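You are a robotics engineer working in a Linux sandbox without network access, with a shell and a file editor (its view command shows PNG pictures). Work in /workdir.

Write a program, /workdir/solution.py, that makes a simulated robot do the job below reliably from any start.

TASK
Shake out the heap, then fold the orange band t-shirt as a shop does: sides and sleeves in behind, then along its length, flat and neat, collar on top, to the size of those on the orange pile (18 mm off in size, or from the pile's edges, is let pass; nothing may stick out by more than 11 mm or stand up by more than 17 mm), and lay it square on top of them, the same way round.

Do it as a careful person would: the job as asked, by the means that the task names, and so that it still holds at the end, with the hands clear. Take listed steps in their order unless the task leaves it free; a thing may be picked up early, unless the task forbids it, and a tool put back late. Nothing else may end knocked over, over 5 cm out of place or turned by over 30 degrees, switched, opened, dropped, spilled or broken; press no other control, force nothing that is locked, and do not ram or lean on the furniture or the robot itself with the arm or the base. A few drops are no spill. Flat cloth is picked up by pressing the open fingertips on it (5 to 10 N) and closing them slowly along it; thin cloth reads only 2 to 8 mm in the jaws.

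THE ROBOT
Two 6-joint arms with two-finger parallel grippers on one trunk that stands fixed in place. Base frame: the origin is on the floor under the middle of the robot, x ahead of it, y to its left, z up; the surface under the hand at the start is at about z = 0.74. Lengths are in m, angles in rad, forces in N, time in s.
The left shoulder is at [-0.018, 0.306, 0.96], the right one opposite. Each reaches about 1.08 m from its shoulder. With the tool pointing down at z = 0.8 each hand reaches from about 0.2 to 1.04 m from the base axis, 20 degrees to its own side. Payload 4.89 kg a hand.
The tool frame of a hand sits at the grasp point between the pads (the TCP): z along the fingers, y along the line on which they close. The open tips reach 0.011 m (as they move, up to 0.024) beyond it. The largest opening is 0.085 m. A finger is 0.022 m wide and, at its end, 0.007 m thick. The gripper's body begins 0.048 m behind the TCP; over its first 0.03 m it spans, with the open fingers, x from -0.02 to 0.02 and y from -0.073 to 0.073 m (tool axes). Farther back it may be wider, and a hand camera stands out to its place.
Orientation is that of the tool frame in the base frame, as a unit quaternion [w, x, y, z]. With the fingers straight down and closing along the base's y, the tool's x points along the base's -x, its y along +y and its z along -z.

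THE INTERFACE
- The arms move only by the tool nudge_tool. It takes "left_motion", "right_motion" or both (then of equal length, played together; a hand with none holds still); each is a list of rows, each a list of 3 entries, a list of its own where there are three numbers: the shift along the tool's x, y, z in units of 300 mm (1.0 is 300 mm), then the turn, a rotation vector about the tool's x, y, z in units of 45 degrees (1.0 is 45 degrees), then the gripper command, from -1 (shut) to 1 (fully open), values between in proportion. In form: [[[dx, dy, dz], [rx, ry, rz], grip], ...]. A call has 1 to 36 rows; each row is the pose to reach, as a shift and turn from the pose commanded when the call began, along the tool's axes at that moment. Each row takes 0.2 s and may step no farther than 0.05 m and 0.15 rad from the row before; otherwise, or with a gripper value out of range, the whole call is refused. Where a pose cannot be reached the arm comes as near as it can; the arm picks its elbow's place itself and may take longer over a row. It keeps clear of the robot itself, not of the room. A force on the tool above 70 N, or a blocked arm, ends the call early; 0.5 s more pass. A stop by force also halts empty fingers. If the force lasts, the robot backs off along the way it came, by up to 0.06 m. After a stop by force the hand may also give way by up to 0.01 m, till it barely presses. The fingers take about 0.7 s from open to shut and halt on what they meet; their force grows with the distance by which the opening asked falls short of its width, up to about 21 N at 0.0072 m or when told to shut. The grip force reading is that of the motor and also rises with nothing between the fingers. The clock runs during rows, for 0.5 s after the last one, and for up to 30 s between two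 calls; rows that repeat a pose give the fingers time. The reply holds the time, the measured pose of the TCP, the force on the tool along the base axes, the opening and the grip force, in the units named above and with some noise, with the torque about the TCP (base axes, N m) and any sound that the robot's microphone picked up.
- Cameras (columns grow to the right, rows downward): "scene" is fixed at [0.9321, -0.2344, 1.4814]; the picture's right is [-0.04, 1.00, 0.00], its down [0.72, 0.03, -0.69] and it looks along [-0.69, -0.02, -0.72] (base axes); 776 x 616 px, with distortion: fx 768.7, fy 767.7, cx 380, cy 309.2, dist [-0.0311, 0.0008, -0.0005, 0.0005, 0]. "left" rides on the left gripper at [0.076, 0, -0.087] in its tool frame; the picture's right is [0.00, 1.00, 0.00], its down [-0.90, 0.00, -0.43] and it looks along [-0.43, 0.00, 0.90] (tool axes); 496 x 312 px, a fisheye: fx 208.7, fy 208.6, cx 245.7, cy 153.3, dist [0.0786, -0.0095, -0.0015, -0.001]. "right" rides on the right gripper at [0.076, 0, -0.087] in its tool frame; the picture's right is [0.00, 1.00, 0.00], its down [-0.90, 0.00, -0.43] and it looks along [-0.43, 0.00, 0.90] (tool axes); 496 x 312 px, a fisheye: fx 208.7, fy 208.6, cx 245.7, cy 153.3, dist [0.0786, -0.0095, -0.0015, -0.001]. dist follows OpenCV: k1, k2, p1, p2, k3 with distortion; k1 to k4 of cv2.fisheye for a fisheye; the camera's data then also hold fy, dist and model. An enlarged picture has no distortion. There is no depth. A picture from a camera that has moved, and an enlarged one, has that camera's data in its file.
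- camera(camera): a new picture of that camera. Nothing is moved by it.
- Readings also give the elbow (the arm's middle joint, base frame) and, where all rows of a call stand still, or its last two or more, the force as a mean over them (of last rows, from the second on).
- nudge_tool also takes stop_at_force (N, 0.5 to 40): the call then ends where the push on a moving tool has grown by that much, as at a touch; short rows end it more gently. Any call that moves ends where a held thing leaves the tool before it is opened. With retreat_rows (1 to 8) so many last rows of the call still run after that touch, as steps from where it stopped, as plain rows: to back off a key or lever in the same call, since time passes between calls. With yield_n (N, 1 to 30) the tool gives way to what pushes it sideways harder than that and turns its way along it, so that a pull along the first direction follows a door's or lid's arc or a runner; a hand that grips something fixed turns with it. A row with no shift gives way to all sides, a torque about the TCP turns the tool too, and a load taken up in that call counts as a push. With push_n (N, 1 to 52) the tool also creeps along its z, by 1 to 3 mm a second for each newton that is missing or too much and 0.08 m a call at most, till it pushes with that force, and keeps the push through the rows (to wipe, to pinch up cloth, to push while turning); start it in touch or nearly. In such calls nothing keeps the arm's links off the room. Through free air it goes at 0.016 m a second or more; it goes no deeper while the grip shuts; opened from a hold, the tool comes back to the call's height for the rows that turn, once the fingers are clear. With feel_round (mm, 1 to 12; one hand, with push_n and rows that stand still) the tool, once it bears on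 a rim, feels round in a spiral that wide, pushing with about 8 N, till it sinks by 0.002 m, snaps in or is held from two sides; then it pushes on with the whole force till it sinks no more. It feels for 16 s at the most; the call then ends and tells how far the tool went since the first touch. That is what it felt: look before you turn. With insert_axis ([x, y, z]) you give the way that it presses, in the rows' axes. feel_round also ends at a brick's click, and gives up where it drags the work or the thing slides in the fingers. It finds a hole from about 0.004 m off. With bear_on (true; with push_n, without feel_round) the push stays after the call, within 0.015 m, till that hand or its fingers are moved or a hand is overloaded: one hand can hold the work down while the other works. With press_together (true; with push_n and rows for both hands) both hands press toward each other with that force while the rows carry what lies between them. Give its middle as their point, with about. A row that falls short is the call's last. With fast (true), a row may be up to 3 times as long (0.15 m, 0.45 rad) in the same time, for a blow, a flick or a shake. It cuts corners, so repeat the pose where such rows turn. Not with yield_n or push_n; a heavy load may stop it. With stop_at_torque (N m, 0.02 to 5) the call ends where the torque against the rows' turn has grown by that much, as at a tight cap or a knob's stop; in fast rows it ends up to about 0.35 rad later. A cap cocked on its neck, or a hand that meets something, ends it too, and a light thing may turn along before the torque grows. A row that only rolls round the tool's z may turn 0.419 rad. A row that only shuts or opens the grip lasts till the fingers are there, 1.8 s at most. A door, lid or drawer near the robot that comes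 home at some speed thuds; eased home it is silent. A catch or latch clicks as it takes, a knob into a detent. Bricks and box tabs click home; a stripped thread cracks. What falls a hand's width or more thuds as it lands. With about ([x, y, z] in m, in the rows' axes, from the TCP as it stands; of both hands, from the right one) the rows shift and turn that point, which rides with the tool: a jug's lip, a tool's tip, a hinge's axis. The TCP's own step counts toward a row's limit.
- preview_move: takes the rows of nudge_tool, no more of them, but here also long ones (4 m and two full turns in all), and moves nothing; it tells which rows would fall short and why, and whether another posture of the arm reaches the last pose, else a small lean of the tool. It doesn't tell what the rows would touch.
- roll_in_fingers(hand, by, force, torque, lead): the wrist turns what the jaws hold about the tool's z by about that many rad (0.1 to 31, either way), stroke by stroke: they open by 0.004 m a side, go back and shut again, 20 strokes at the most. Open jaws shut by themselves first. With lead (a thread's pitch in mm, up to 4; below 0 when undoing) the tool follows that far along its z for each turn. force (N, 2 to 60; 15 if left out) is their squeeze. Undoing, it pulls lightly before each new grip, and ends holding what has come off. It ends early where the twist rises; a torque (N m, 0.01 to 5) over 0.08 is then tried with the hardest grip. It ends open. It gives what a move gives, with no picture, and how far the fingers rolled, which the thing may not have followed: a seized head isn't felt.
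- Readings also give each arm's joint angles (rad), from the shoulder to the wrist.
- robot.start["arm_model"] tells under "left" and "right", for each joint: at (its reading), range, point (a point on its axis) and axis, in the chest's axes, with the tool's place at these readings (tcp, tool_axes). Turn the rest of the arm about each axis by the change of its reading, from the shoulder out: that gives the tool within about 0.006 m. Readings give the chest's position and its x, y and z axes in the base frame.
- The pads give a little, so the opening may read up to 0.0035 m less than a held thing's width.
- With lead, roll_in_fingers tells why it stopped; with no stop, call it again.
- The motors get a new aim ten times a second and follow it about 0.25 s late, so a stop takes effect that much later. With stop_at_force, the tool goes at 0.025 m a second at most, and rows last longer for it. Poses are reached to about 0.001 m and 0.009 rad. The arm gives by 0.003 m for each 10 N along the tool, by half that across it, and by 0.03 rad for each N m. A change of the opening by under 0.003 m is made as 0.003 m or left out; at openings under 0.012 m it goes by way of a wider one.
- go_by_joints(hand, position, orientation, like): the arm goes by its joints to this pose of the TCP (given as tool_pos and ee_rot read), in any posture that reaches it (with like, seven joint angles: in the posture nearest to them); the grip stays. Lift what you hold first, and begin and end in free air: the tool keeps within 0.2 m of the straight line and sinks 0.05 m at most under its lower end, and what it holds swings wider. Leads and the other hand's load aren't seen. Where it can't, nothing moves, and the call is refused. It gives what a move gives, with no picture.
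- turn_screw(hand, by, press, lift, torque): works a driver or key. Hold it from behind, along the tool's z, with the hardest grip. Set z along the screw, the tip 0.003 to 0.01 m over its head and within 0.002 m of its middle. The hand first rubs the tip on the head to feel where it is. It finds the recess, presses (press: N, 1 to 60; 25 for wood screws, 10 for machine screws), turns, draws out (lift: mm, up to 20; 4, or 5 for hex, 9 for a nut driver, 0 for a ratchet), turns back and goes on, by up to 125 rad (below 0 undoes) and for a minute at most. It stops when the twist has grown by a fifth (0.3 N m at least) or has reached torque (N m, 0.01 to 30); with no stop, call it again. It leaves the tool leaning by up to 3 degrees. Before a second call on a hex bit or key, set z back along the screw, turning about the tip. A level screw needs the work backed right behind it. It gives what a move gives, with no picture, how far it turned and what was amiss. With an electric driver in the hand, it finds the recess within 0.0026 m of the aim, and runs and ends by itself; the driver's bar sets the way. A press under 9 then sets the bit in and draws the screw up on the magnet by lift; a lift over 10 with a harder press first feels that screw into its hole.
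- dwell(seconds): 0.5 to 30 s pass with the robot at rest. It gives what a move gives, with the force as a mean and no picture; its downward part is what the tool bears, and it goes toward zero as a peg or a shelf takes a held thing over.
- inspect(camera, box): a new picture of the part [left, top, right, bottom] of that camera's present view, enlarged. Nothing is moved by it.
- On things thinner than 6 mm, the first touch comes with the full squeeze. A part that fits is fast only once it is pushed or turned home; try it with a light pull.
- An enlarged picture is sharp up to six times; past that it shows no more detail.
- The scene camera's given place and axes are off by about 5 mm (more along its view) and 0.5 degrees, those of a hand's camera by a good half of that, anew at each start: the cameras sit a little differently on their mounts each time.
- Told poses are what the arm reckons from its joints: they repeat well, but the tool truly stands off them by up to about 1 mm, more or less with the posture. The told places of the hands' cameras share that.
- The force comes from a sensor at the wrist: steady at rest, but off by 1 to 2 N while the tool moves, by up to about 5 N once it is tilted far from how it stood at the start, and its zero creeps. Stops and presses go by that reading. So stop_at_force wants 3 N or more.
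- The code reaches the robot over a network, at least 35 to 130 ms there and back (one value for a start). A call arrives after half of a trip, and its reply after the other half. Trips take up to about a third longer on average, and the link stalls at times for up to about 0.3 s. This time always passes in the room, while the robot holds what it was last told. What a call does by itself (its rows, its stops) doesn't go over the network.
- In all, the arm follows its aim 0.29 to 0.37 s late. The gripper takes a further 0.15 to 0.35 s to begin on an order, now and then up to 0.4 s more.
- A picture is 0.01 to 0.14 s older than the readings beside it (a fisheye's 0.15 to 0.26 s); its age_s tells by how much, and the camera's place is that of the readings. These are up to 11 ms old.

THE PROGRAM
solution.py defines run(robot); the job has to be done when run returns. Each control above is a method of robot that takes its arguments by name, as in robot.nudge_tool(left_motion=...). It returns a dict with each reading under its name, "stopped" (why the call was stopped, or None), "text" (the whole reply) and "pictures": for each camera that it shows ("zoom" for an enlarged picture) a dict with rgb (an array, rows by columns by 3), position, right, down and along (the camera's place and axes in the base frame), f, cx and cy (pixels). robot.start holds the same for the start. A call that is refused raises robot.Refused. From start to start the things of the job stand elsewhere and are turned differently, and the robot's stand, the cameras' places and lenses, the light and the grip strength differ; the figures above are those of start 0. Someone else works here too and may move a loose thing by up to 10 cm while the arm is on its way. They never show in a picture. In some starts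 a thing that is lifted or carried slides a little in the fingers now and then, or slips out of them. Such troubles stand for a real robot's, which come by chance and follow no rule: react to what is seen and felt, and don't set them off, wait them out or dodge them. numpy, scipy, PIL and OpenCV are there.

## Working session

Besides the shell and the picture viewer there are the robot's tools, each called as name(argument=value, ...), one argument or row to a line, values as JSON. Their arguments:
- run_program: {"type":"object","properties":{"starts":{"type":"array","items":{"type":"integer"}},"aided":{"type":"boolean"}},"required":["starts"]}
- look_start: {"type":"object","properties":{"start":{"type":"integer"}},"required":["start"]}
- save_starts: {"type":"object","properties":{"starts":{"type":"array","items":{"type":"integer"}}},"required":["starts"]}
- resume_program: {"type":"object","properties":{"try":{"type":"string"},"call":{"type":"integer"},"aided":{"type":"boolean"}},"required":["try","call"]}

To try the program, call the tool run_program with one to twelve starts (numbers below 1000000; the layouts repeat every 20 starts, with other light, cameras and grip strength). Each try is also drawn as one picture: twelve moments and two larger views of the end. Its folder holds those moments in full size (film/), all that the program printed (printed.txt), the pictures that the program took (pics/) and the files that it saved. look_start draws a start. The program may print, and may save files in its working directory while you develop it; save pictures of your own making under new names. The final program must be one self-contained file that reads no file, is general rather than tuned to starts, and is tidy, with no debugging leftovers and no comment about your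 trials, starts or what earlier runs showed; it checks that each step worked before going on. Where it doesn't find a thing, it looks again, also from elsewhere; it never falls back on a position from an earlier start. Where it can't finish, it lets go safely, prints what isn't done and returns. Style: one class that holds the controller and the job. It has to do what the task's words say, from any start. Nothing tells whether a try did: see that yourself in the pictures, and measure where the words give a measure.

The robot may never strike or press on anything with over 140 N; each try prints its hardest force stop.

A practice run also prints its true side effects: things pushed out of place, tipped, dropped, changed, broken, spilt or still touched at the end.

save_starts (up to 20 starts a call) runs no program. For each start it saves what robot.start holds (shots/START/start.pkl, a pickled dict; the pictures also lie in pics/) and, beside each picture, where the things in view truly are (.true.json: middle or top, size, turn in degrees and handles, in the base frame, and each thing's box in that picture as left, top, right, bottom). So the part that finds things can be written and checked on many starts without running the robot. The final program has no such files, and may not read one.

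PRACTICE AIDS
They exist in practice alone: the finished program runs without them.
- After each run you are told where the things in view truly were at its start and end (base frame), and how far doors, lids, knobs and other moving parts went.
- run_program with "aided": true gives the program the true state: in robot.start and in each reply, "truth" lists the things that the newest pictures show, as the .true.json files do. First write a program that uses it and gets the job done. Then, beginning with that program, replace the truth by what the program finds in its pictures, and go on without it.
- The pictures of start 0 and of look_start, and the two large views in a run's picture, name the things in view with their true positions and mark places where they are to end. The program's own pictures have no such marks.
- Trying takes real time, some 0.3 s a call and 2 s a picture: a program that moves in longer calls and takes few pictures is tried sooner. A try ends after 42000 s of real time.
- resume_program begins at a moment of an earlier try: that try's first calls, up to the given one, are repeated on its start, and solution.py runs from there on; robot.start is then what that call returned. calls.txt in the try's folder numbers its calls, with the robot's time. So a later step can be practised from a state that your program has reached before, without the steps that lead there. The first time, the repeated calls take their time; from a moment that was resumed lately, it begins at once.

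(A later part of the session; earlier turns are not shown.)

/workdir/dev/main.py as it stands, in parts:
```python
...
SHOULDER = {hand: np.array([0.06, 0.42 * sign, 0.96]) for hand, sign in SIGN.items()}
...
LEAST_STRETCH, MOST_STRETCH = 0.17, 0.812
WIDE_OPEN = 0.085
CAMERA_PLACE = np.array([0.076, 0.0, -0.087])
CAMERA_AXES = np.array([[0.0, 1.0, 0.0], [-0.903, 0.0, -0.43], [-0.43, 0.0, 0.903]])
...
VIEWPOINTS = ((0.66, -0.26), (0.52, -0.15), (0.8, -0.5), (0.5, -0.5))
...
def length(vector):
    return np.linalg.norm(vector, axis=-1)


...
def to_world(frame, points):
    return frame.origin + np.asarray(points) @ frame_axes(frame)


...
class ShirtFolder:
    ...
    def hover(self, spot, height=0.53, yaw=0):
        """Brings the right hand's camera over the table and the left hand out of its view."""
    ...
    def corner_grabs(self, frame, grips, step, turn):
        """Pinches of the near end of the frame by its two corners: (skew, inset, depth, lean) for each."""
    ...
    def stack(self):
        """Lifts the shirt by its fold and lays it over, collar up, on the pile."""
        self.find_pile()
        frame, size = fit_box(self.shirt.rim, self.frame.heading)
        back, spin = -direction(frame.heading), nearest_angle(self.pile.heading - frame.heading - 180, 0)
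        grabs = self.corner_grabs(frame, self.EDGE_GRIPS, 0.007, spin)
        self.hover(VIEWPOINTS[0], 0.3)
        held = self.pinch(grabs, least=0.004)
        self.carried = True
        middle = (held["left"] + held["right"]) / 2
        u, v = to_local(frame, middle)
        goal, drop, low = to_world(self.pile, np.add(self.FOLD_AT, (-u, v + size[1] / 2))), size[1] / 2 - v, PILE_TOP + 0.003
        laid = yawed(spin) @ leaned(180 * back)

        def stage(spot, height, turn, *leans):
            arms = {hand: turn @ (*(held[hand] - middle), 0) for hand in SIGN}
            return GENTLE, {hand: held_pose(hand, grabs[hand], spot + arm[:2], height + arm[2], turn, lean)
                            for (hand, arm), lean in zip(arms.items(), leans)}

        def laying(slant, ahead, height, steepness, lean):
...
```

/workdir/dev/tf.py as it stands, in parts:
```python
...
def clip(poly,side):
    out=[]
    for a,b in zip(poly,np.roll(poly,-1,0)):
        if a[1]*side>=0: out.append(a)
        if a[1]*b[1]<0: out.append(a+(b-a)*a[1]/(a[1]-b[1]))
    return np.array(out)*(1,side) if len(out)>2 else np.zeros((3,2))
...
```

```bash
cd /workdir && cat dev/wrap.py dev/v1.py dev/mk.sh; cat dev/mock.py dev/t21.py
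```

```text
# ======================= dev wrapper
import os, sys, json, pickle
sys.path.insert(0, '/workdir/dev')
from geo import save
class Tap:
    def __init__(s, r, d): s.r, s.d, s.start, s.Refused, s.n, s.t0 = r, d, r.start, r.Refused, 0, time.time(); s.truth = {}; s.pile = None; s.t = 0
    def __getattr__(s, name):
        def call(**kw):
            f = sys._getframe(1); who = []
            while f and len(who) < 3:
                if f.f_code.co_name not in ('move', 'wrapped', 'run', '<lambda>', '<genexpr>', '<listcomp>', 'stage'): who.append(f.f_code.co_name)
                f = f.f_back
            r = getattr(s.r, name)(**kw); s.n += 1; s.t = r.get('time', s.t)
            n = len(kw.get('left_motion') or kw.get('right_motion') or [])
            hs = ' | '.join(f"{h[0]} {np.round(r[h+'_tool_pos'],3).tolist()} F{r[h+'_wrist_force']} w{r[h+'_grip_width']}" for h in SIGN if h + '_motion' in kw and h + '_tool_pos' in r and name == 'nudge_tool').replace(', ', ',')
            s.d.log(f"#{s.n} [{time.time()-s.t0:.0f}] t={s.t:.1f} {name[:4]} {'<'.join(who[:2])}({n})", 'STOP' if r.get('stopped') else '', hs)
            extra = [l for l in r['text'].split('\n') if any(w in l for w in ('short', 'stopped', 'out of reach', 'left the', 'sound', 'heard', 'thud'))]
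            if extra: s.d.log('    !', str(extra)[:330])
            for t in r.get('truth', []) or []:
                if 'folded' in t['name'] and t['centre'][2] > 0.762: s.pile = t
                if 'band' in t['name']: s.truth = t
            if name == 'inspect': s.pic = r['pictures']['zoom']
            return r
        return call
class Done(Exception): pass
class Dev(ShirtFolder):
    LIMIT = 215; SPREAD = 135; LENIENT = 105; STRICT = False; CREASE = True; REDO = 0; AGAIN = False; TAPER = None
    def __init__(s, robot):
        s.f = open('log.txt', 'a'); s.k = int(''.join(c for c in os.getcwd().split('start')[-1].split('_')[0] if c.isdigit()) or 0); s.m = 0; s.act = 'start'
        super().__init__(Tap(robot, s))
    def log(s, *a): print(*a, file=s.f, flush=True)
    def require(s, ok, why):
        if not ok: s.log('    CHECK FAILED', why)
        if s.STRICT or 'not found' in why: super().require(ok, why)
    def picture(s, *a):
        s.im = super().picture(*a); return s.im
    def dump(s, name, patch):
        im = s.im.copy(); px = lambda p: tuple(int(v) for v in ((np.asarray(p[:2]) - MAP_CORNER) / MAP_CELL)[::-1]); T = s.robot.truth
        if patch is not None: cv2.polylines(im, [np.array([px(p) for p in patch.rim], np.int32)], True, (0, 255, 0))
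        for i, p in enumerate(T.get('own_corners', []) + ([T['neck']] if 'neck' in T else [])): cv2.putText(im, 'HhSsN'[i], tuple(np.add(px(p), (-5, 5)).tolist()), 0, 0.5, (255, 255, 255), 2)
        cv2.putText(im, f"{s.act} {T.get('top_z', '')}", (250, 410), 0, 0.8, (255, 255, 0), 2); save(f'v_{name}.png', im)
        s.log('    ==', name, s.act, 'pic', s.robot.n, patch and round(area(patch), 4), json.dumps({k: T[k] for k in ('own_corners', 'neck', 'lies_open', 'top_z', 'corners') if k in T}).replace(', ', ','))
    def survey(s, *a):
        super().survey(*a); s.dump(str(s.m), s.shirt); s.m += 1; F = None
        if s.act in ('lay_by_hem', 'lay_by_tips') and area(s.shirt) > 0.09:
            F = find_hem(s.shirt)
            if F: s.log('    hem', np.round(F.origin, 3), round(F.heading), 'UP' if face_up(s.shirt, F) else 'down', np.round(1000 * flaws(s.shirt, F)).tolist())
        if s.AGAIN:
            if s.robot.t > s.AGAIN: raise Done
            return
        if s.robot.t > s.LIMIT or (s.robot.t > s.SPREAD and s.act not in ('fold_side', 'crease_sides', 'fold_length') and not (s.act == 'lay_by_hem' and F and not face_up(s.shirt, F))): raise Done
        if s.robot.t > s.LENIENT: s.FLAWS = (0.05, 0.15, 0.05)
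    def take_as_pile(s, patch):
        ok = super().take_as_pile(patch); t = s.robot.pile
        if ok and t: s.log('    pile', np.round(1000 * to_local(Frame(np.array(t['centre'][:2]), t['yaw'] + 90), s.pile.origin)), round(s.pile.heading - t['yaw'] - 90, 1), np.round(s.pile_size, 3), 'shift', np.round(s.camera_shift, 4))
        return ok
    def put_down(s): s.log('    SETBACK', s.reading['stopped']); s.act = 'put_down'; super().put_down()
    def oblique(s, c, d, name):
        d = unit(d); s.move((QUICK, {'right': hand_pose('right', np.array(c[:2]) - 0.19 * d, 0.11, heading_of(d), 45 * d, WIDE_OPEN)})); s.picture(c[:2], 0.17, c[2]); save(f'v_{name}.png', s.robot.pic['rgb'][::-1, ::-1].copy())
    def scene(s, c, radius, name):
        from geo import project
        p = s.robot.start['pictures'].get('scene')
        if p is None: return
        u, v = project(p, np.array(c)); k = p['f'] * radius / length(np.array(c) - p['position']); H, W = p['rgb'].shape[:2]
        box = [int(x) for x in (max(u - k, 0), max(v - k, 0), min(u + k, W - 1), min(v + k, H - 1))]
        if box[2] - box[0] > 40 and box[3] - box[1] > 40: s.robot.inspect(camera='scene', box=box); save(f'v_{name}.png', s.robot.pic['rgb'])
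    def fingers(s, name):
        for h in SIGN: s.robot.inspect(camera=h, box=[126, 70, 366, 310]); save(f'v_{name}{h[0]}.png', s.robot.pic['rgb'])
    def stereo(s, c, height, name):
        pics = []
        for d in (0.035, -0.035):
            s.hover(np.add(c, (0.076 + d, d)), 0.22 + height); s.robot.dwell(seconds=0.5); s.picture(c, 0.18, height); pics.append({**s.robot.pic, 'position': s.robot.pic['position'] + s.measured('right', 0).axes @ s.camera_shift})
        pickle.dump(dict(c=c, pics=pics, truth=s.robot.truth, pile=s.robot.pile), open(f's_{name}.pkl', 'wb'))
    def local(s, name):
        t = s.robot.pile; T = s.robot.truth
        if t and T:
            F = Frame(np.array(t['centre'][:2]), t['yaw'] + 90); mm = lambda P: str(np.round(1000 * np.c_[to_local(F, np.array(P)[:, :2]), np.array(P)[:, 2] - 0.781]).astype(int).tolist()).replace(', ', ',')
            s.log('    ' + name, mm(T['corners']), 'top', round(1000 * (T['top_z'] - 0.781)), 'HhN', mm(T['own_corners'][:2] + [T['neck']]), 'pile', t['centre'], t['yaw'])
    def still_holding(s, hands):
        if s.act in ('stack', 'fold_length'):
            s.h = getattr(s, 'h', 0) + 1; n = f'h{s.h}' if s.act == 'stack' else 'f1'; s.h *= s.act == 'stack'; s.fingers(n)
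            if s.act == 'stack': s.local('HELD')
        super().still_holding(hands)
    def follow_collar(s, hem):
        c = super().follow_collar(hem); F = s.frame._replace(origin=hem); save('v_arc.png', s.robot.pic['rgb']); T = s.robot.truth
        s.log('    collar', np.round(1000 * to_local(F, c)), 'was', round(1000 * to_local(s.frame, s.shirt.rim)[:, 1].max()), 'true move', T and np.round(1000 * (to_local(F, np.array(T['neck'][:2])) - to_local(s.frame, np.array(s.neck[:2])))), 'call', s.robot.n); return c
    def check_sides(s, folded):
        super().check_sides(folded); model = outline(folded); off = cKDTree(s.shirt.rim).query(to_world(s.frame, model))[0]
        s.log('    sides', [[int(1000 * (side * to_local(s.frame, edge_at(s.shirt, s.frame, (side, 0), v))[0] - half_width(v))) for v in (.03, .12, .24, .33, .39)] for side in folded], 'collar', int(1000 * off[model[:, 1] > 0.455].max()))
    def crease_sides(s):
        s.act = 'crease_sides'
        if s.CREASE: super().crease_sides()
        else: s.dump('C', s.shirt)
    def result(s, name):
        s.local(name); s.log('    over', name, s.shirt and np.round(1000 * overhang(s.shirt, s.pile, (0.215, 0.244))).tolist()); save(f'v_{name}.png', s.robot.pic['rgb'])
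        pickle.dump(dict(pile=tuple(s.pile), rim=s.pile_rim, size=s.pile_size, shirt=tuple(s.shirt) if s.shirt else None, shift=s.camera_shift, pic=s.robot.pic, truth=s.robot.truth, true_pile=s.robot.pile), open(name + '.pkl', 'wb'))
    def slide(s, v, by):
        st = lambda pace, u, h: (pace, {'right': hand_pose('right', to_world(s.pile, (u, v)), PILE_TOP + h, s.pile.heading, gap=WIDE_OPEN)})
        s.move(st(QUICK, -by / 2, 0.06), st(GENTLE, -by / 2, 0.014), st(GENTLE, -by / 2, 0.011), st(0.005, by / 2, 0.011), st(0.005, by / 2, 0.011)); s.move(st(GENTLE, by / 2, 0.06)); s.shirt = s.look_down(s.pile.origin, 0.05)
    def fold_length(s):
        s.neck = s.robot.truth.get('neck')
        s.act = 'fold_length'; super().fold_length(); s.log('    size', np.round(fit_box(s.shirt.rim, s.frame.heading)[1], 3))
    def stack(s):
        s.act = 'stack'
        try: super().stack()
        except Missed: raise
        except Setback as e: s.log('    FAILED', e); s.hover(s.pile.origin, 0.45); s.picture(s.pile.origin, 0.3, 0.05); save('v_top.png', s.robot.pic['rgb']); raise Done
        s.dump('P', s.shirt); s.result('laid')
    def smooth(s):
        s.act = 'smooth'; super().smooth(); s.dump('Q', s.shirt); s.result('end'); shirt = s.shirt
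        s.stereo(s.pile.origin, 0.06, 'end'); s.oblique((*s.pile.origin, 0.05), (0, -1), 'o1'); s.hover(s.pile.origin, 0.3)
        if not s.REDO or s.robot.t > 225: return
        try:
            over = overhang(shirt, s.pile, (0.215, 0.244))
            if over[:2].max() > 0.006: s.tuck_in(1 - 2 * int(np.argmax(over[:2]))); s.result('tucked')
            s.slide(0.04, -0.014); s.result('slid')
            s.AGAIN = s.robot.t + s.REDO; s.act = 'take_off'; s.take_off_pile(); s.survey(); s.spread_out(); s.log('    SPREAD AGAIN')
        except Setback as e: s.log('    FAILED', e)
for name in ('shake_by_tip', 'lay_by_tips', 'lay_by_hem', 'fold_side'):
    def make(name):
        def wrapped(s, *a): s.act = name; return getattr(ShirtFolder, name)(s, *a)
        return wrapped
    setattr(Dev, name, make(name))
def run(robot):
    d = Dev(robot); v = variant(d, d.k % 100) or {}; d.__dict__.update(v); d.log('cfg', v)
    if d.TAPER: SIDE_FOLD[:, 0] = d.TAPER
    try: d.run()
    except Done: d.log('    TIME UP')
def variant(d, k):
    G = lambda l, r: {'left': l, 'right': r}
    EDGE = {'a': G((90, .028, .032, 27), (90, .034, .032, 8)), 'b': G((70, .03, .032, 27), (90, .034, .032, 8))}
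    TAPER = {'n': (.086, .097), 'm': (.09, .0985), 'w': (.093, .1)}
    T = {0: 'bmc0', 1: 'amc0', 2: 'an-0', 3: 'bmc2', 6: 'amc2', 7: 'bnc0', 8: 'bm-0', 9: 'anc0', 11: 'bwc2', 12: 'am-2', 13: 'awc0', 17: 'bnc2'}
    e, t, c, r = T.get(k % 20, 'bmc0')
    return dict(EDGE_GRIPS=EDGE[e], TAPER=TAPER[t], CREASE=c == 'c', RUN_IN=-0.005 - 0.007 * int(r), REDO=70, NAME=e + t + c + r)
#!/bin/bash
cd /workdir; cat dev/main.py dev/wrap.py "$@" > solution.py; python3 -m py_compile solution.py; date
import sys, os, pickle, json, glob, numpy as np, cv2, importlib.util
from scipy.spatial.transform import Rotation as Rot
sys.path.insert(0,'/workdir/dev')
from geo import *; from kin import *
import main as M
class Refused(Exception): pass
def W(o,h,P): return M.to_world(M.Frame(np.array(o),h),P)
SL=np.array([(.172,0),(.174,.27),(.275,.31),(.275,.335),(.1,.35)]); SL=np.vstack([SL,SL[::-1]*(-1,1)])
PR=np.array([(.07,.235),(.07,.3),(-.07,.3),(-.07,.235)])
def states(i,pull):
    o=(0.68,-0.02); up=i%2
    S=[([(0.41,-0.26),(0.49,-0.43),(0.62,-0.39),(0.56,-0.24)],None),([(0.84,-0.63),(0.63,-0.2),(0.68,-0.06),(0.78,-0.2)],None)]
    if i%4==2: S+=[(W((0.84,-0.285),165,[(.285,0),(-.285,0),(-.29,.07),(-.2,.2),(-.02,.36),(.05,.33),(0.02,.2)]),None)]
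    S+=[(W((0.501,-0.195),-15,SL),W((0.501,-0.195),-15,PR) if i%3==0 else None)]
    if up: S+=[(W(o,-90,M.SHIRT),W(o,-90,PR))]
    S+=[(W(o,-90,M.SHIRT),None),(W(o,-90,M.outline((1,))),None),(W(o,-90,M.outline((1,-1))),None),(W(np.add(o,(0,pull)),-90,np.clip(M.outline((1,-1))*(1,1.1),(-1,0.25),(1,0.5))),None),(np.zeros((3,2)),None)]
    return S
class Mock:
    Refused=Refused
    def __init__(s,i,pull):
        s.start=pickle.load(open(f'/workdir/shots/{i}/start.pkl','rb')); s.i=i; s.t=0; s.st={}; s.shape=0; s.S=states(i,pull); s.rec=[]; s.shut=False
        for f in glob.glob(f'/workdir/shots/{i}/pics/*true.json'):
            for t in json.load(open(f))['things']:
                if 'folded' in t['name'] and t['centre'][2]>0.76: s.pile=t
        for h in SIDE:
            w,x,y,z=s.start[h+'_ee_rot']; s.st[h]=[np.array(s.start[h+'_tool_pos']),Rot.from_quat([x,y,z,w]).as_matrix(),1.0]
    def rep(s,text=''):
        r=dict(time=s.t,stopped=None,text=text,pictures={},truth=[s.pile])
        for h,(p,R,g) in s.st.items():
            x,y,z,w=Rot.from_matrix(R).as_quat()
            r.update({h+'_tool_pos':list(p),h+'_ee_rot':[w,x,y,z],h+'_wrist_force':[0,0,0],h+'_grip_width':round(max(0.005,(g+1)*0.0425),4),h+'_finger_force':0})
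        return r
    def check(s,ms,fast,long=False):
        txt=''; tr={}
        for h,m in ms.items():
            if m is None: continue
            assert 1<=len(m)<=36; p0,R0,_=s.st[h]; pp,RR=p0,R0; tr[h]=[]
            for i,(d,r,g) in enumerate(m):
                p=p0+R0@np.array(d)*0.3; R=R0@Rot.from_rotvec(np.array(r)*np.pi/4).as_matrix(); k=3 if fast else 1
                assert long or np.linalg.norm(p-pp)<=0.05*k and Rot.from_matrix(RR.T@R).magnitude()<=0.15*k and -1<=g<=1,(h,i)
                q=ik(h,p,R)
                if q is None or np.any(q[0]<RANGE[:,0]) or np.any(q[0]>RANGE[:,1]): txt+=f'{h} row {i} would fall short {np.round(p,2)} {None if q is None else np.round(q[0],2)};'
                if q is not None:
                    low=min(q[1][n][2]-0.74-0.058 for n in ('w1','w2','w3'))
                    if low<0.008: txt+=f'{h} row {i} short: wrist {low:.3f} over table;'
                pp,RR=p,R; tr[h].append([p,R,g]); n=len(m)
        both=[{h:tr[h][i] if h in tr else s.st[h] for h in SIDE} for i in range(n)]
        cl=[M.clearance({h:M.Pose(*b[h]) for h in SIDE}) for b in both]
        if min(cl)<-0.006: txt+=f'would fall short: clearance {min(cl):.3f} row {np.argmin(cl)}'
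        return txt,both
    def preview_move(s,left_motion=None,right_motion=None): return dict(text=s.check(dict(left=left_motion,right=right_motion),0,1)[0])
    def nudge_tool(s,left_motion=None,right_motion=None,fast=False,**kw):
        txt,both=s.check(dict(left=left_motion,right=right_motion),fast)
        if kw.get('stop_at_force'): both=both[:max(1,len(both)//3)]; txt=''
        s.st=dict(both[-1]); s.t+=len(both)*0.2+0.6; s.rec.append((sys._getframe(3).f_code.co_name+'<'+sys._getframe(4).f_code.co_name,both)); shut=any(v[2]<-0.8 for v in s.st.values())
        if s.shut and not shut: s.shape+=1
        s.shut=shut; r=s.rep(txt); r['stopped']='force' if kw.get('stop_at_force') else None; return r
    def dwell(s,seconds): s.t+=seconds; return s.rep()
    def tex(s,pile):
        im=np.full((550,600,3),(210,165,105),np.uint8); c=lambda P:np.array([[(y+1)/0.002,(x-0.15)/0.002] for x,y in P],np.int32); t=s.pile
        a,b=s.S[min(s.shape,len(s.S)-1)] if not pile else (W(t['centre'][:2],t['yaw']+90,[(.107,.12),(-.107,.12),(-.107,-.12),(.107,-.12)]),W(t['centre'][:2],t['yaw']+90,PR-(0,.33)))
        cv2.fillPoly(im,[c(a)],(190,95,45))
        if b is not None: cv2.fillPoly(im,[c(b)],(230,210,170))
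        return im
    def inspect(s,camera,box):
        if camera=='scene': r=s.rep(); r['pictures']['zoom']=s.start['pictures']['scene']; return r
        assert 0<=box[0]<box[2]<=496 and 0<=box[1]<box[3]<=312,box
        p,R,_=s.st[camera]; ax=np.array([[0,1,0],[-0.903,0,-0.43],[-0.43,0,0.903]])@R.T; pos=p+R@[0.076,0,-0.087]
        u,v=(box[0]+box[2])/2-246,(box[1]+box[3])/2-154; r=np.hypot(u,v)+1e-9; t=r/212
        al=np.array([np.sin(t)*u/r,np.sin(t)*v/r,np.cos(t)])@ax; ri=np.cross(ax[1],al); ri/=np.linalg.norm(ri); dn=np.cross(al,ri)
        f=248/np.tan(max(box[2]-box[0],box[3]-box[1])/2/210); U,V=np.meshgrid(np.arange(496.)-248,np.arange(496.)-248); D=U[...,None]/f*ri+V[...,None]/f*dn+al; ims=[]
        for pile,z in ((0,0.745),(1,0.77)):
            P=pos+R@[0.003,-0.004,0]+D*((z-pos[2])/D[...,2])[...,None]; ims.append(cv2.remap(s.tex(pile),((P[...,1]+1)/0.002).astype('f4'),((P[...,0]-0.15)/0.002).astype('f4'),1))
        rgb=np.where((ims[1][...,1:2]!=165),ims[1],ims[0])
        r=s.rep(); r['pictures']['zoom']=dict(rgb=rgb,position=pos,right=ri,down=dn,along=al,f=f,cx=248,cy=248); return r
def one(k):
    d=f'/tmp/mock/m_start{k}'; os.system(f'rm -rf {d}; mkdir -p {d}'); os.chdir(d)
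    sp=importlib.util.spec_from_file_location('sol','/workdir/solution.py'); m=importlib.util.module_from_spec(sp); sp.loader.exec_module(m)
    r=Mock(k%20,m.variant(None,k%100).get('PULL',M.ShirtFolder.PULL)); m.run(r); pickle.dump(r.rec,open('rec.pkl','wb')); L=open('log.txt').readlines()
    print(k,'t',round(r.t,1),''.join({'shake_by_tip':'1','lay_by_tips':'2','lay_by_hem':'H','fold_side':'f','crease_sides':'c','smooth':'s','fold_length':'L','stack':'P'}.get(l.split()[2],'.') for l in L if '==' in l),[' '.join(L[i-1].split()[3:5])+l[7:110].replace('would fall short','').strip() for i,l in enumerate(L) if 'short' in l or 'FAIL' in l],flush=True)
import multiprocessing as mp
with mp.Pool(4) as p: p.map(one,list(map(int,sys.argv[1:])),1)
import sys,numpy as np,pickle,glob; sys.path.insert(0,'/workdir/dev')
from main import *
import kin
# mock: last pose of the lay and least clearance per step
for k in sys.argv[1:]:
    rec=pickle.load(open(f'/tmp/mock/m_start{k}/rec.pkl','rb')); o=k; worst={}
    for who,both in rec:
        for b in both:
            P={h:Pose(b[h][0],b[h][1],(b[h][2]+1)*0.0425) for h in SIGN}
            if any(w in who for w in('stack','fold_length')): worst[who]=min(worst.get(who,1),kin.clearance(*P['left'][:2],*P['right'][:2]))
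        if who=='stack<stack': last=P
    P=last; l,r=(BALLS@arm_joints(h,P[h]) for h in SIGN); D=cdist(l,r)-BALL_RADII-BALL_RADII[:,None]; sp=fingertips(P['left'])[0]
    print(k,np.round(sp,3),round(length(sp-SHOULDER['left'][:2]),3),f"tilt {np.degrees(np.arccos(-P['left'].axes[2,2])):.0f}@{heading_of(P['left'].axes[:,2]):.0f} st {stretch('left',P['left']):.3f} {stretch('right',P['right']):.3f}",round(1000*D.min()),[int(i) for i in np.unravel_index(D.argmin(),D.shape)],{w[:9]:round(1000*v) for w,v in worst.items()})
```

```bash
cd /workdir && python3 - <<'EOF'
s=open('dev/main.py').read()
old="""        grabs = self.corner_grabs(frame, self.EDGE_GRIPS, 0.007, spin)
        self.hover(VIEWPOINTS[0], 0.3)
"""
new="""
        # At a far pile the left hand takes the fold nearer to its corner.
        skew, inset, depth, lean = self.EDGE_GRIPS["left"]
        too_far = max(0, length(to_world(self.pile, (size[0] / 2 - inset, -0.108)) - SHOULDER["left"][:2]) - LEFT_REACH)
        grabs = self.corner_grabs(frame, {**self.EDGE_GRIPS, "left": (skew, inset - min(too_far, 0.012), depth, lean)}, 0.007, spin)
        fold = np.add(self.FOLD_AT, (np.clip(too_far - 0.012, 0, 0.01), 0))
        self.hover(VIEWPOINTS[0], 0.3)
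"""
assert old in s
s=s.replace(old,new)
s=s.replace("np.add(self.FOLD_AT, (-u, v + size[1] / 2))","fold + (-u, v + size[1] / 2)")
s=s.replace("WIDE_OPEN = 0.085\n","LEFT_REACH = 1.078  # over the pile, without meeting the right shoulder\nWIDE_OPEN = 0.085\n")
open('dev/main.py','w').write(s)
EOF
./dev/mk.sh dev/v1.py; python3 dev/mock.py 340 341 343 347; python3 dev/t21.py 340 341 343 347
```

```text
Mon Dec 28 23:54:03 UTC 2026
343 t 212.2 .12HHffcLPs ['insp picture<picture(0)CK FAILED the shirt was not found', 'shirt wasLED the shirt was not found']
340 t 195.2 .12HffcLPs ['insp picture<picture(0)CK FAILED the shirt was not found', 'shirt wasLED the shirt was not found']
347 t 211.8 .12HHffcLPs ['insp picture<picture(0)CK FAILED the shirt was not found', 'shirt wasLED the shirt was not found']
341 t 212.6 .12HHffcLPs ['insp picture<picture(0)CK FAILED the shirt was not found', 'shirt wasLED the shirt was not found']
340 [ 0.328 -0.631] 1.085 tilt 59@-95 st 0.812 0.308 3 [25, 1] {'pinch<fol': 37, 'fold_leng': 16, 'let_go<fo': 48, 'hover<sta': 375, 'pinch<sta': 66, 'stack<sta': 40, 'let_go<st': 41}
341 [ 0.35  -0.609] 1.069 tilt 60@-89 st 0.792 0.308 6 [25, 1] {'pinch<fol': 37, 'fold_leng': 16, 'let_go<fo': 48, 'hover<sta': 375, 'pinch<sta': 48, 'stack<sta': 22, 'let_go<st': 44}
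343 [ 0.342 -0.614] 1.072 tilt 59@-92 st 0.797 0.338 5 [25, 1] {'pinch<fol': 37, 'fold_leng': 16, 'let_go<fo': 48, 'hover<sta': 375, 'pinch<sta': 56, 'stack<sta': 45, 'let_go<st': 45}
347 [ 0.342 -0.58 ] 1.039 tilt 55@-91 st 0.765 0.269 5 [25, 1] {'pinch<fol': 37, 'fold_leng': 16, 'let_go<fo': 48, 'hover<sta': 375, 'pinch<sta': 56, 'stack<sta': 44, 'let_go<st': 34}
```

```bash
cd /workdir && cp dev/main.py dev/main_016.py
```

```text
(no output)
```

run_program(
  starts=[380,381,382,383,386,387,388,389,391,392,393,397],
  aided=true,
)

```text
start 380: the program ran to its end; ended at 148 s after 77 calls; force stops 0; side effects: none; picture: runs/016_start380/film.png
truly, at the start (base frame, m): orange band t-shirt middle [0.519, -0.33, 0.775], its own corners (two of the hem, then the upper outer ends) [[0.438, -0.325, 0.742], [0.514, -0.307, 0.741], [0.536, -0.428, 0.741], [0.458, -0.257, 0.743]], the middle of its top edge [0.61, -0.382, 0.741], 17% lying open; red patch lead middle [0.45, 0.046, 0.743]; folded orange t-shirt middle [0.42, -0.708, 0.771], turned -90.0 degrees; folded orange t-shirt middle [0.429, -0.705, 0.75], turned -93.0 degrees; red patch plug middle [0.317, 0.031, 0.747], turned -100.0 degrees; red patch plug middle [0.317, 0.059, 0.747], turned -134.0 degrees; yellow patch plug middle [0.657, -0.781, 0.747], turned -101.0 degrees; yellow patch plug middle [0.657, -0.809, 0.747], turned -167.0 degrees
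truly, at the end (base frame, m): orange band t-shirt middle [0.773, -0.286, 0.752], its own corners (two of the hem, then the upper outer ends) [[0.888, -0.041, 0.743], [0.81, -0.128, 0.742], [0.629, -0.341, 0.75], [0.616, -0.275, 0.751]], the middle of its top edge [0.757, -0.497, 0.742], 38% lying open; red patch lead middle [0.45, 0.046, 0.743]; red patch plug middle [0.317, 0.059, 0.747], turned -134.0 degrees; red patch plug middle [0.317, 0.031, 0.747], turned -102.0 degrees
Setback: stopped in row 5 (right hand): the held thing left the tool; the commanded pose is now the measured one
Setback: the shirt slipped from the fingers

start 381: the program ran to its end; ended at 279 s after 144 calls; force stops 0; side effects: none; picture: runs/016_start381/film.png
truly, at the start (base frame, m): orange band t-shirt middle [0.502, -0.35, 0.775], its own corners (two of the hem, then the upper outer ends) [[0.582, -0.354, 0.742], [0.506, -0.373, 0.741], [0.485, -0.252, 0.741], [0.562, -0.423, 0.743]], the middle of its top edge [0.41, -0.297, 0.741], 17% lying open; red patch lead middle [0.45, 0.046, 0.743]; red patch plug middle [0.317, 0.031, 0.747], turned -100.0 degrees; red patch plug middle [0.317, 0.059, 0.747], turned -134.0 degrees; folded orange t-shirt middle [0.45, -0.665, 0.771], turned -83.0 degrees; folded orange t-shirt middle [0.462, -0.655, 0.75], turned -86.0 degrees
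truly, at the end (base frame, m): orange band t-shirt middle [0.742, -0.254, 0.746], its own corners (two of the hem, then the upper outer ends) [[0.479, -0.366, 0.755], [0.571, -0.056, 0.744], [0.909, -0.028, 0.761], [0.753, -0.52, 0.741]], the middle of its top edge [0.755, -0.239, 0.747], 70% lying open; red patch lead middle [0.45, 0.046, 0.743]; red patch plug middle [0.317, 0.059, 0.747], turned -134.0 degrees; red patch plug middle [0.317, 0.031, 0.747], turned -100.0 degrees

start 382: the program ran to its end; ended at 252 s after 139 calls; force stops 0; side effects: none; picture: runs/016_start382/film.png
truly, at the start (base frame, m): orange band t-shirt middle [0.519, -0.33, 0.775], its own corners (two of the hem, then the upper outer ends) [[0.438, -0.325, 0.742], [0.514, -0.307, 0.741], [0.536, -0.428, 0.741], [0.458, -0.257, 0.743]], the middle of its top edge [0.61, -0.382, 0.741], 17% lying open; folded orange t-shirt middle [0.438, -0.624, 0.771], turned -90.0 degrees; folded orange t-shirt middle [0.447, -0.621, 0.75], turned -93.0 degrees; red patch lead middle [0.45, 0.046, 0.743]; red patch plug middle [0.317, 0.031, 0.747], turned -100.0 degrees; red patch plug middle [0.317, 0.059, 0.747], turned -134.0 degrees
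truly, at the end (base frame, m): orange band t-shirt middle [0.753, -0.242, 0.746], its own corners (two of the hem, then the upper outer ends) [[0.596, -0.016, 0.742], [0.523, -0.355, 0.752], [0.76, -0.518, 0.754], [0.845, -0.018, 0.741]], the middle of its top edge [0.722, -0.259, 0.746], 65% lying open; red patch lead middle [0.45, 0.046, 0.743]; red patch plug middle [0.317, 0.059, 0.747], turned -134.0 degrees; red patch plug middle [0.317, 0.031, 0.747], turned -100.0 degrees

start 383: the program ran to its end; ended at 305 s after 158 calls; force stops 0; side effects: none; picture: runs/016_start383/film.png
truly, at the start (base frame, m): orange band t-shirt middle [0.519, -0.33, 0.775], its own corners (two of the hem, then the upper outer ends) [[0.438, -0.325, 0.742], [0.514, -0.307, 0.741], [0.536, -0.428, 0.741], [0.458, -0.257, 0.743]], the middle of its top edge [0.61, -0.382, 0.741], 17% lying open; folded orange t-shirt middle [0.45, -0.651, 0.771], turned -73.0 degrees; folded orange t-shirt middle [0.46, -0.638, 0.75], turned -75.0 degrees; red patch lead middle [0.45, 0.046, 0.743]; red patch plug middle [0.317, 0.031, 0.747], turned -100.0 degrees; red patch plug middle [0.317, 0.059, 0.747], turned -134.0 degrees; blue patch plug middle [0.317, -0.851, 0.747], turned -116.0 degrees; blue patch lead middle [0.451, -0.865, 0.743]
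truly, at the end (base frame, m): orange band t-shirt middle [0.679, -0.267, 0.745], its own corners (two of the hem, then the upper outer ends) [[0.521, -0.016, 0.759], [0.846, -0.03, 0.75], [0.887, -0.406, 0.759], [0.449, -0.396, 0.744]], the middle of its top edge [0.677, -0.493, 0.744], 91% lying open; red patch lead middle [0.45, 0.046, 0.743]; red patch plug middle [0.317, 0.059, 0.747], turned -134.0 degrees; red patch plug middle [0.317, 0.031, 0.747], turned -100.0 degrees

start 386: the program ran to its end; ended at 229 s after 115 calls; force stops 0; side effects: none; picture: runs/016_start386/film.png
truly, at the start (base frame, m): orange band t-shirt middle [0.502, -0.35, 0.775], its own corners (two of the hem, then the upper outer ends) [[0.582, -0.354, 0.742], [0.506, -0.373, 0.741], [0.485, -0.252, 0.741], [0.562, -0.423, 0.743]], the middle of its top edge [0.41, -0.297, 0.741], 17% lying open; folded orange t-shirt middle [0.476, -0.624, 0.771], turned -110.0 degrees; folded orange t-shirt middle [0.486, -0.622, 0.75], turned -112.0 degrees; red patch lead middle [0.45, 0.046, 0.743]; red patch plug middle [0.317, 0.031, 0.747], turned -100.0 degrees; red patch plug middle [0.317, 0.059, 0.747], turned -134.0 degrees
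truly, at the end (base frame, m): orange band t-shirt middle [0.67, -0.249, 0.752], its own corners (two of the hem, then the upper outer ends) [[0.641, -0.397, 0.742], [0.706, -0.39, 0.742], [0.617, -0.261, 0.751], [0.691, -0.279, 0.756]], the middle of its top edge [0.684, -0.352, 0.742], 27% lying open; red patch lead middle [0.45, 0.046, 0.743]; red patch plug middle [0.317, 0.059, 0.747], turned -137.0 degrees; red patch plug middle [0.317, 0.031, 0.747], turned -102.0 degrees

start 387: the program ran to its end; ended at 307 s after 155 calls; force stops 0; side effects: none; picture: runs/016_start387/film.png
truly, at the start (base frame, m): orange band t-shirt middle [0.501, -0.35, 0.775], its own corners (two of the hem, then the upper outer ends) [[0.582, -0.354, 0.742], [0.506, -0.373, 0.741], [0.484, -0.252, 0.741], [0.562, -0.423, 0.743]], the middle of its top edge [0.41, -0.297, 0.741], 17% lying open; folded orange t-shirt middle [0.439, -0.639, 0.771], turned -86.0 degrees; red patch plug middle [0.317, 0.031, 0.747], turned -100.0 degrees; folded orange t-shirt middle [0.451, -0.631, 0.75], turned -88.0 degrees; red patch plug middle [0.317, 0.059, 0.747], turned -134.0 degrees; red patch lead middle [0.45, 0.045, 0.743]
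truly, at the end (base frame, m): orange band t-shirt middle [0.737, -0.26, 0.746], its own corners (two of the hem, then the upper outer ends) [[0.564, -0.029, 0.745], [0.486, -0.37, 0.751], [0.749, -0.537, 0.751], [0.881, -0.034, 0.741]], the middle of its top edge [0.74, -0.264, 0.746], 71% lying open; red patch lead middle [0.45, 0.045, 0.743]; red patch plug middle [0.317, 0.059, 0.747], turned -134.0 degrees; red patch plug middle [0.317, 0.031, 0.747], turned -100.0 degrees

start 388: the program ran to its end; ended at 308 s after 162 calls; force stops 0; side effects: none; picture: runs/016_start388/film.png
truly, at the start (base frame, m): orange band t-shirt middle [0.502, -0.35, 0.775], its own corners (two of the hem, then the upper outer ends) [[0.582, -0.354, 0.742], [0.506, -0.373, 0.741], [0.485, -0.252, 0.741], [0.562, -0.423, 0.743]], the middle of its top edge [0.41, -0.297, 0.741], 17% lying open; folded orange t-shirt middle [0.446, -0.633, 0.771], turned -106.0 degrees; folded orange t-shirt middle [0.456, -0.634, 0.75], turned -108.0 degrees; red patch lead middle [0.45, 0.046, 0.743]; red patch plug middle [0.317, 0.031, 0.747], turned -100.0 degrees; red patch plug middle [0.317, 0.059, 0.747], turned -134.0 degrees; blue patch plug middle [0.317, -0.851, 0.747], turned -116.0 degrees; blue patch plug middle [0.317, -0.879, 0.747], turned -100.0 degrees
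truly, at the end (base frame, m): orange band t-shirt middle [0.677, -0.271, 0.744], its own corners (two of the hem, then the upper outer ends) [[0.502, -0.02, 0.747], [0.841, -0.02, 0.743], [0.912, -0.384, 0.767], [0.442, -0.4, 0.741]], the middle of its top edge [0.684, -0.496, 0.744], 93% lying open; red patch lead middle [0.45, 0.046, 0.743]; red patch plug middle [0.317, 0.059, 0.747], turned -137.0 degrees; red patch plug middle [0.317, 0.031, 0.747], turned -102.0 degrees

start 389: the program ran to its end; ended at 311 s after 158 calls; force stops 0; side effects: none; picture: runs/016_start389/film.png
truly, at the start (base frame, m): orange band t-shirt middle [0.502, -0.35, 0.775], its own corners (two of the hem, then the upper outer ends) [[0.582, -0.354, 0.742], [0.506, -0.373, 0.741], [0.485, -0.252, 0.741], [0.562, -0.423, 0.743]], the middle of its top edge [0.41, -0.297, 0.741], 17% lying open; red patch lead middle [0.45, 0.046, 0.743]; red patch plug middle [0.317, 0.031, 0.747], turned -100.0 degrees; red patch plug middle [0.317, 0.059, 0.747], turned -134.0 degrees; folded orange t-shirt middle [0.429, -0.683, 0.771], turned -96.0 degrees; folded orange t-shirt middle [0.438, -0.685, 0.75], turned -98.0 degrees
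truly, at the end (base frame, m): orange band t-shirt middle [0.695, -0.269, 0.749], its own corners (two of the hem, then the upper outer ends) [[0.788, -0.142, 0.758], [0.782, -0.087, 0.748], [0.508, -0.147, 0.742], [0.76, -0.523, 0.757]], the middle of its top edge [0.575, -0.365, 0.746], 63% lying open; red patch lead middle [0.45, 0.046, 0.743]; red patch plug middle [0.317, 0.059, 0.747], turned -137.0 degrees; red patch plug middle [0.317, 0.031, 0.747], turned -102.0 degrees

start 391: the program ran to its end; ended at 307 s after 158 calls; force stops 0; side effects: none; picture: runs/016_start391/film.png
truly, at the start (base frame, m): orange band t-shirt middle [0.519, -0.33, 0.775], its own corners (two of the hem, then the upper outer ends) [[0.438, -0.325, 0.742], [0.514, -0.307, 0.741], [0.536, -0.428, 0.741], [0.458, -0.257, 0.743]], the middle of its top edge [0.61, -0.382, 0.741], 17% lying open; folded orange t-shirt middle [0.449, -0.678, 0.771], turned -90.0 degrees; folded orange t-shirt middle [0.458, -0.675, 0.75], turned -93.0 degrees; red patch lead middle [0.45, 0.046, 0.743]; red patch plug middle [0.317, 0.031, 0.747], turned -100.0 degrees; red patch plug middle [0.317, 0.059, 0.747], turned -134.0 degrees; yellow patch plug middle [0.657, -0.781, 0.747], turned -101.0 degrees; yellow patch plug middle [0.657, -0.809, 0.747], turned -167.0 degrees; blue patch lead middle [0.451, -0.865, 0.743]; green patch plug middle [0.657, -0.846, 0.747], turned -127.0 degrees; blue patch plug middle [0.317, -0.851, 0.747], turned -116.0 degrees
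truly, at the end (base frame, m): orange band t-shirt middle [0.761, -0.301, 0.75], its own corners (two of the hem, then the upper outer ends) [[0.703, -0.086, 0.742], [0.801, -0.065, 0.742], [0.649, -0.321, 0.746], [0.646, -0.401, 0.746]], the middle of its top edge [0.798, -0.467, 0.748], 51% lying open; red patch lead middle [0.45, 0.046, 0.743]; red patch plug middle [0.317, 0.059, 0.747], turned -134.0 degrees; red patch plug middle [0.317, 0.031, 0.747], turned -100.0 degrees

start 392: the program ran to its end; ended at 297 s after 152 calls; force stops 0; side effects: none; picture: runs/016_start392/film.png
truly, at the start (base frame, m): orange band t-shirt middle [0.519, -0.33, 0.775], its own corners (two of the hem, then the upper outer ends) [[0.438, -0.325, 0.742], [0.514, -0.307, 0.741], [0.536, -0.428, 0.741], [0.458, -0.257, 0.743]], the middle of its top edge [0.61, -0.382, 0.741], 17% lying open; folded orange t-shirt middle [0.434, -0.639, 0.771], turned -104.0 degrees; folded orange t-shirt middle [0.443, -0.641, 0.75], turned -107.0 degrees; red patch lead middle [0.45, 0.046, 0.743]; red patch plug middle [0.317, 0.031, 0.747], turned -100.0 degrees; red patch plug middle [0.317, 0.059, 0.747], turned -134.0 degrees; blue patch plug middle [0.317, -0.851, 0.747], turned -116.0 degrees
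truly, at the end (base frame, m): orange band t-shirt middle [0.739, -0.256, 0.746], its own corners (two of the hem, then the upper outer ends) [[0.483, -0.352, 0.742], [0.569, -0.032, 0.743], [0.878, -0.031, 0.741], [0.795, -0.542, 0.756]], the middle of its top edge [0.737, -0.274, 0.746], 70% lying open; red patch lead middle [0.45, 0.046, 0.743]; red patch plug middle [0.317, 0.059, 0.747], turned -134.0 degrees; red patch plug middle [0.317, 0.031, 0.747], turned -100.0 degrees

start 393: the program ran to its end; ended at 302 s after 157 calls; force stops 0; side effects: none; picture: runs/016_start393/film.png
truly, at the start (base frame, m): orange band t-shirt middle [0.502, -0.35, 0.775], its own corners (two of the hem, then the upper outer ends) [[0.582, -0.354, 0.742], [0.506, -0.373, 0.741], [0.485, -0.252, 0.741], [0.562, -0.423, 0.743]], the middle of its top edge [0.41, -0.297, 0.741], 17% lying open; folded orange t-shirt middle [0.487, -0.629, 0.771], turned -68.0 degrees; red patch lead middle [0.45, 0.046, 0.743]; folded orange t-shirt middle [0.495, -0.618, 0.75], turned -71.0 degrees; red patch plug middle [0.317, 0.031, 0.747], turned -100.0 degrees; red patch plug middle [0.317, 0.059, 0.747], turned -134.0 degrees
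truly, at the end (base frame, m): orange band t-shirt middle [0.719, -0.238, 0.747], its own corners (two of the hem, then the upper outer ends) [[0.522, -0.453, 0.742], [0.761, -0.493, 0.75], [0.765, -0.111, 0.752], [0.542, -0.102, 0.746]], the middle of its top edge [0.802, -0.046, 0.742], 69% lying open; red patch lead middle [0.45, 0.046, 0.743]; red patch plug middle [0.317, 0.059, 0.747], turned -134.0 degrees; red patch plug middle [0.317, 0.031, 0.747], turned -100.0 degrees

start 397: the program ran to its end; ended at 316 s after 158 calls; force stops 0; side effects: ps red was pushed out of place; picture: runs/016_start397/film.png
truly, at the start (base frame, m): orange band t-shirt middle [0.502, -0.35, 0.775], its own corners (two of the hem, then the upper outer ends) [[0.582, -0.354, 0.742], [0.506, -0.373, 0.741], [0.485, -0.252, 0.741], [0.562, -0.423, 0.743]], the middle of its top edge [0.41, -0.297, 0.741], 17% lying open; folded orange t-shirt middle [0.439, -0.64, 0.771], turned -106.0 degrees; red patch lead middle [0.45, 0.046, 0.743]; folded orange t-shirt middle [0.449, -0.64, 0.75], turned -109.0 degrees; red patch plug middle [0.317, 0.031, 0.747], turned -100.0 degrees; red patch plug middle [0.317, 0.059, 0.747], turned -134.0 degrees; yellow patch plug middle [0.657, -0.781, 0.747], turned -101.0 degrees; yellow patch plug middle [0.657, -0.809, 0.747], turned -167.0 degrees
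truly, at the end (base frame, m): orange band t-shirt middle [0.661, -0.272, 0.746], its own corners (two of the hem, then the upper outer ends) [[0.486, -0.03, 0.745], [0.81, -0.016, 0.742], [0.887, -0.378, 0.749], [0.476, -0.425, 0.746]], the middle of its top edge [0.674, -0.496, 0.742], 90% lying open
```

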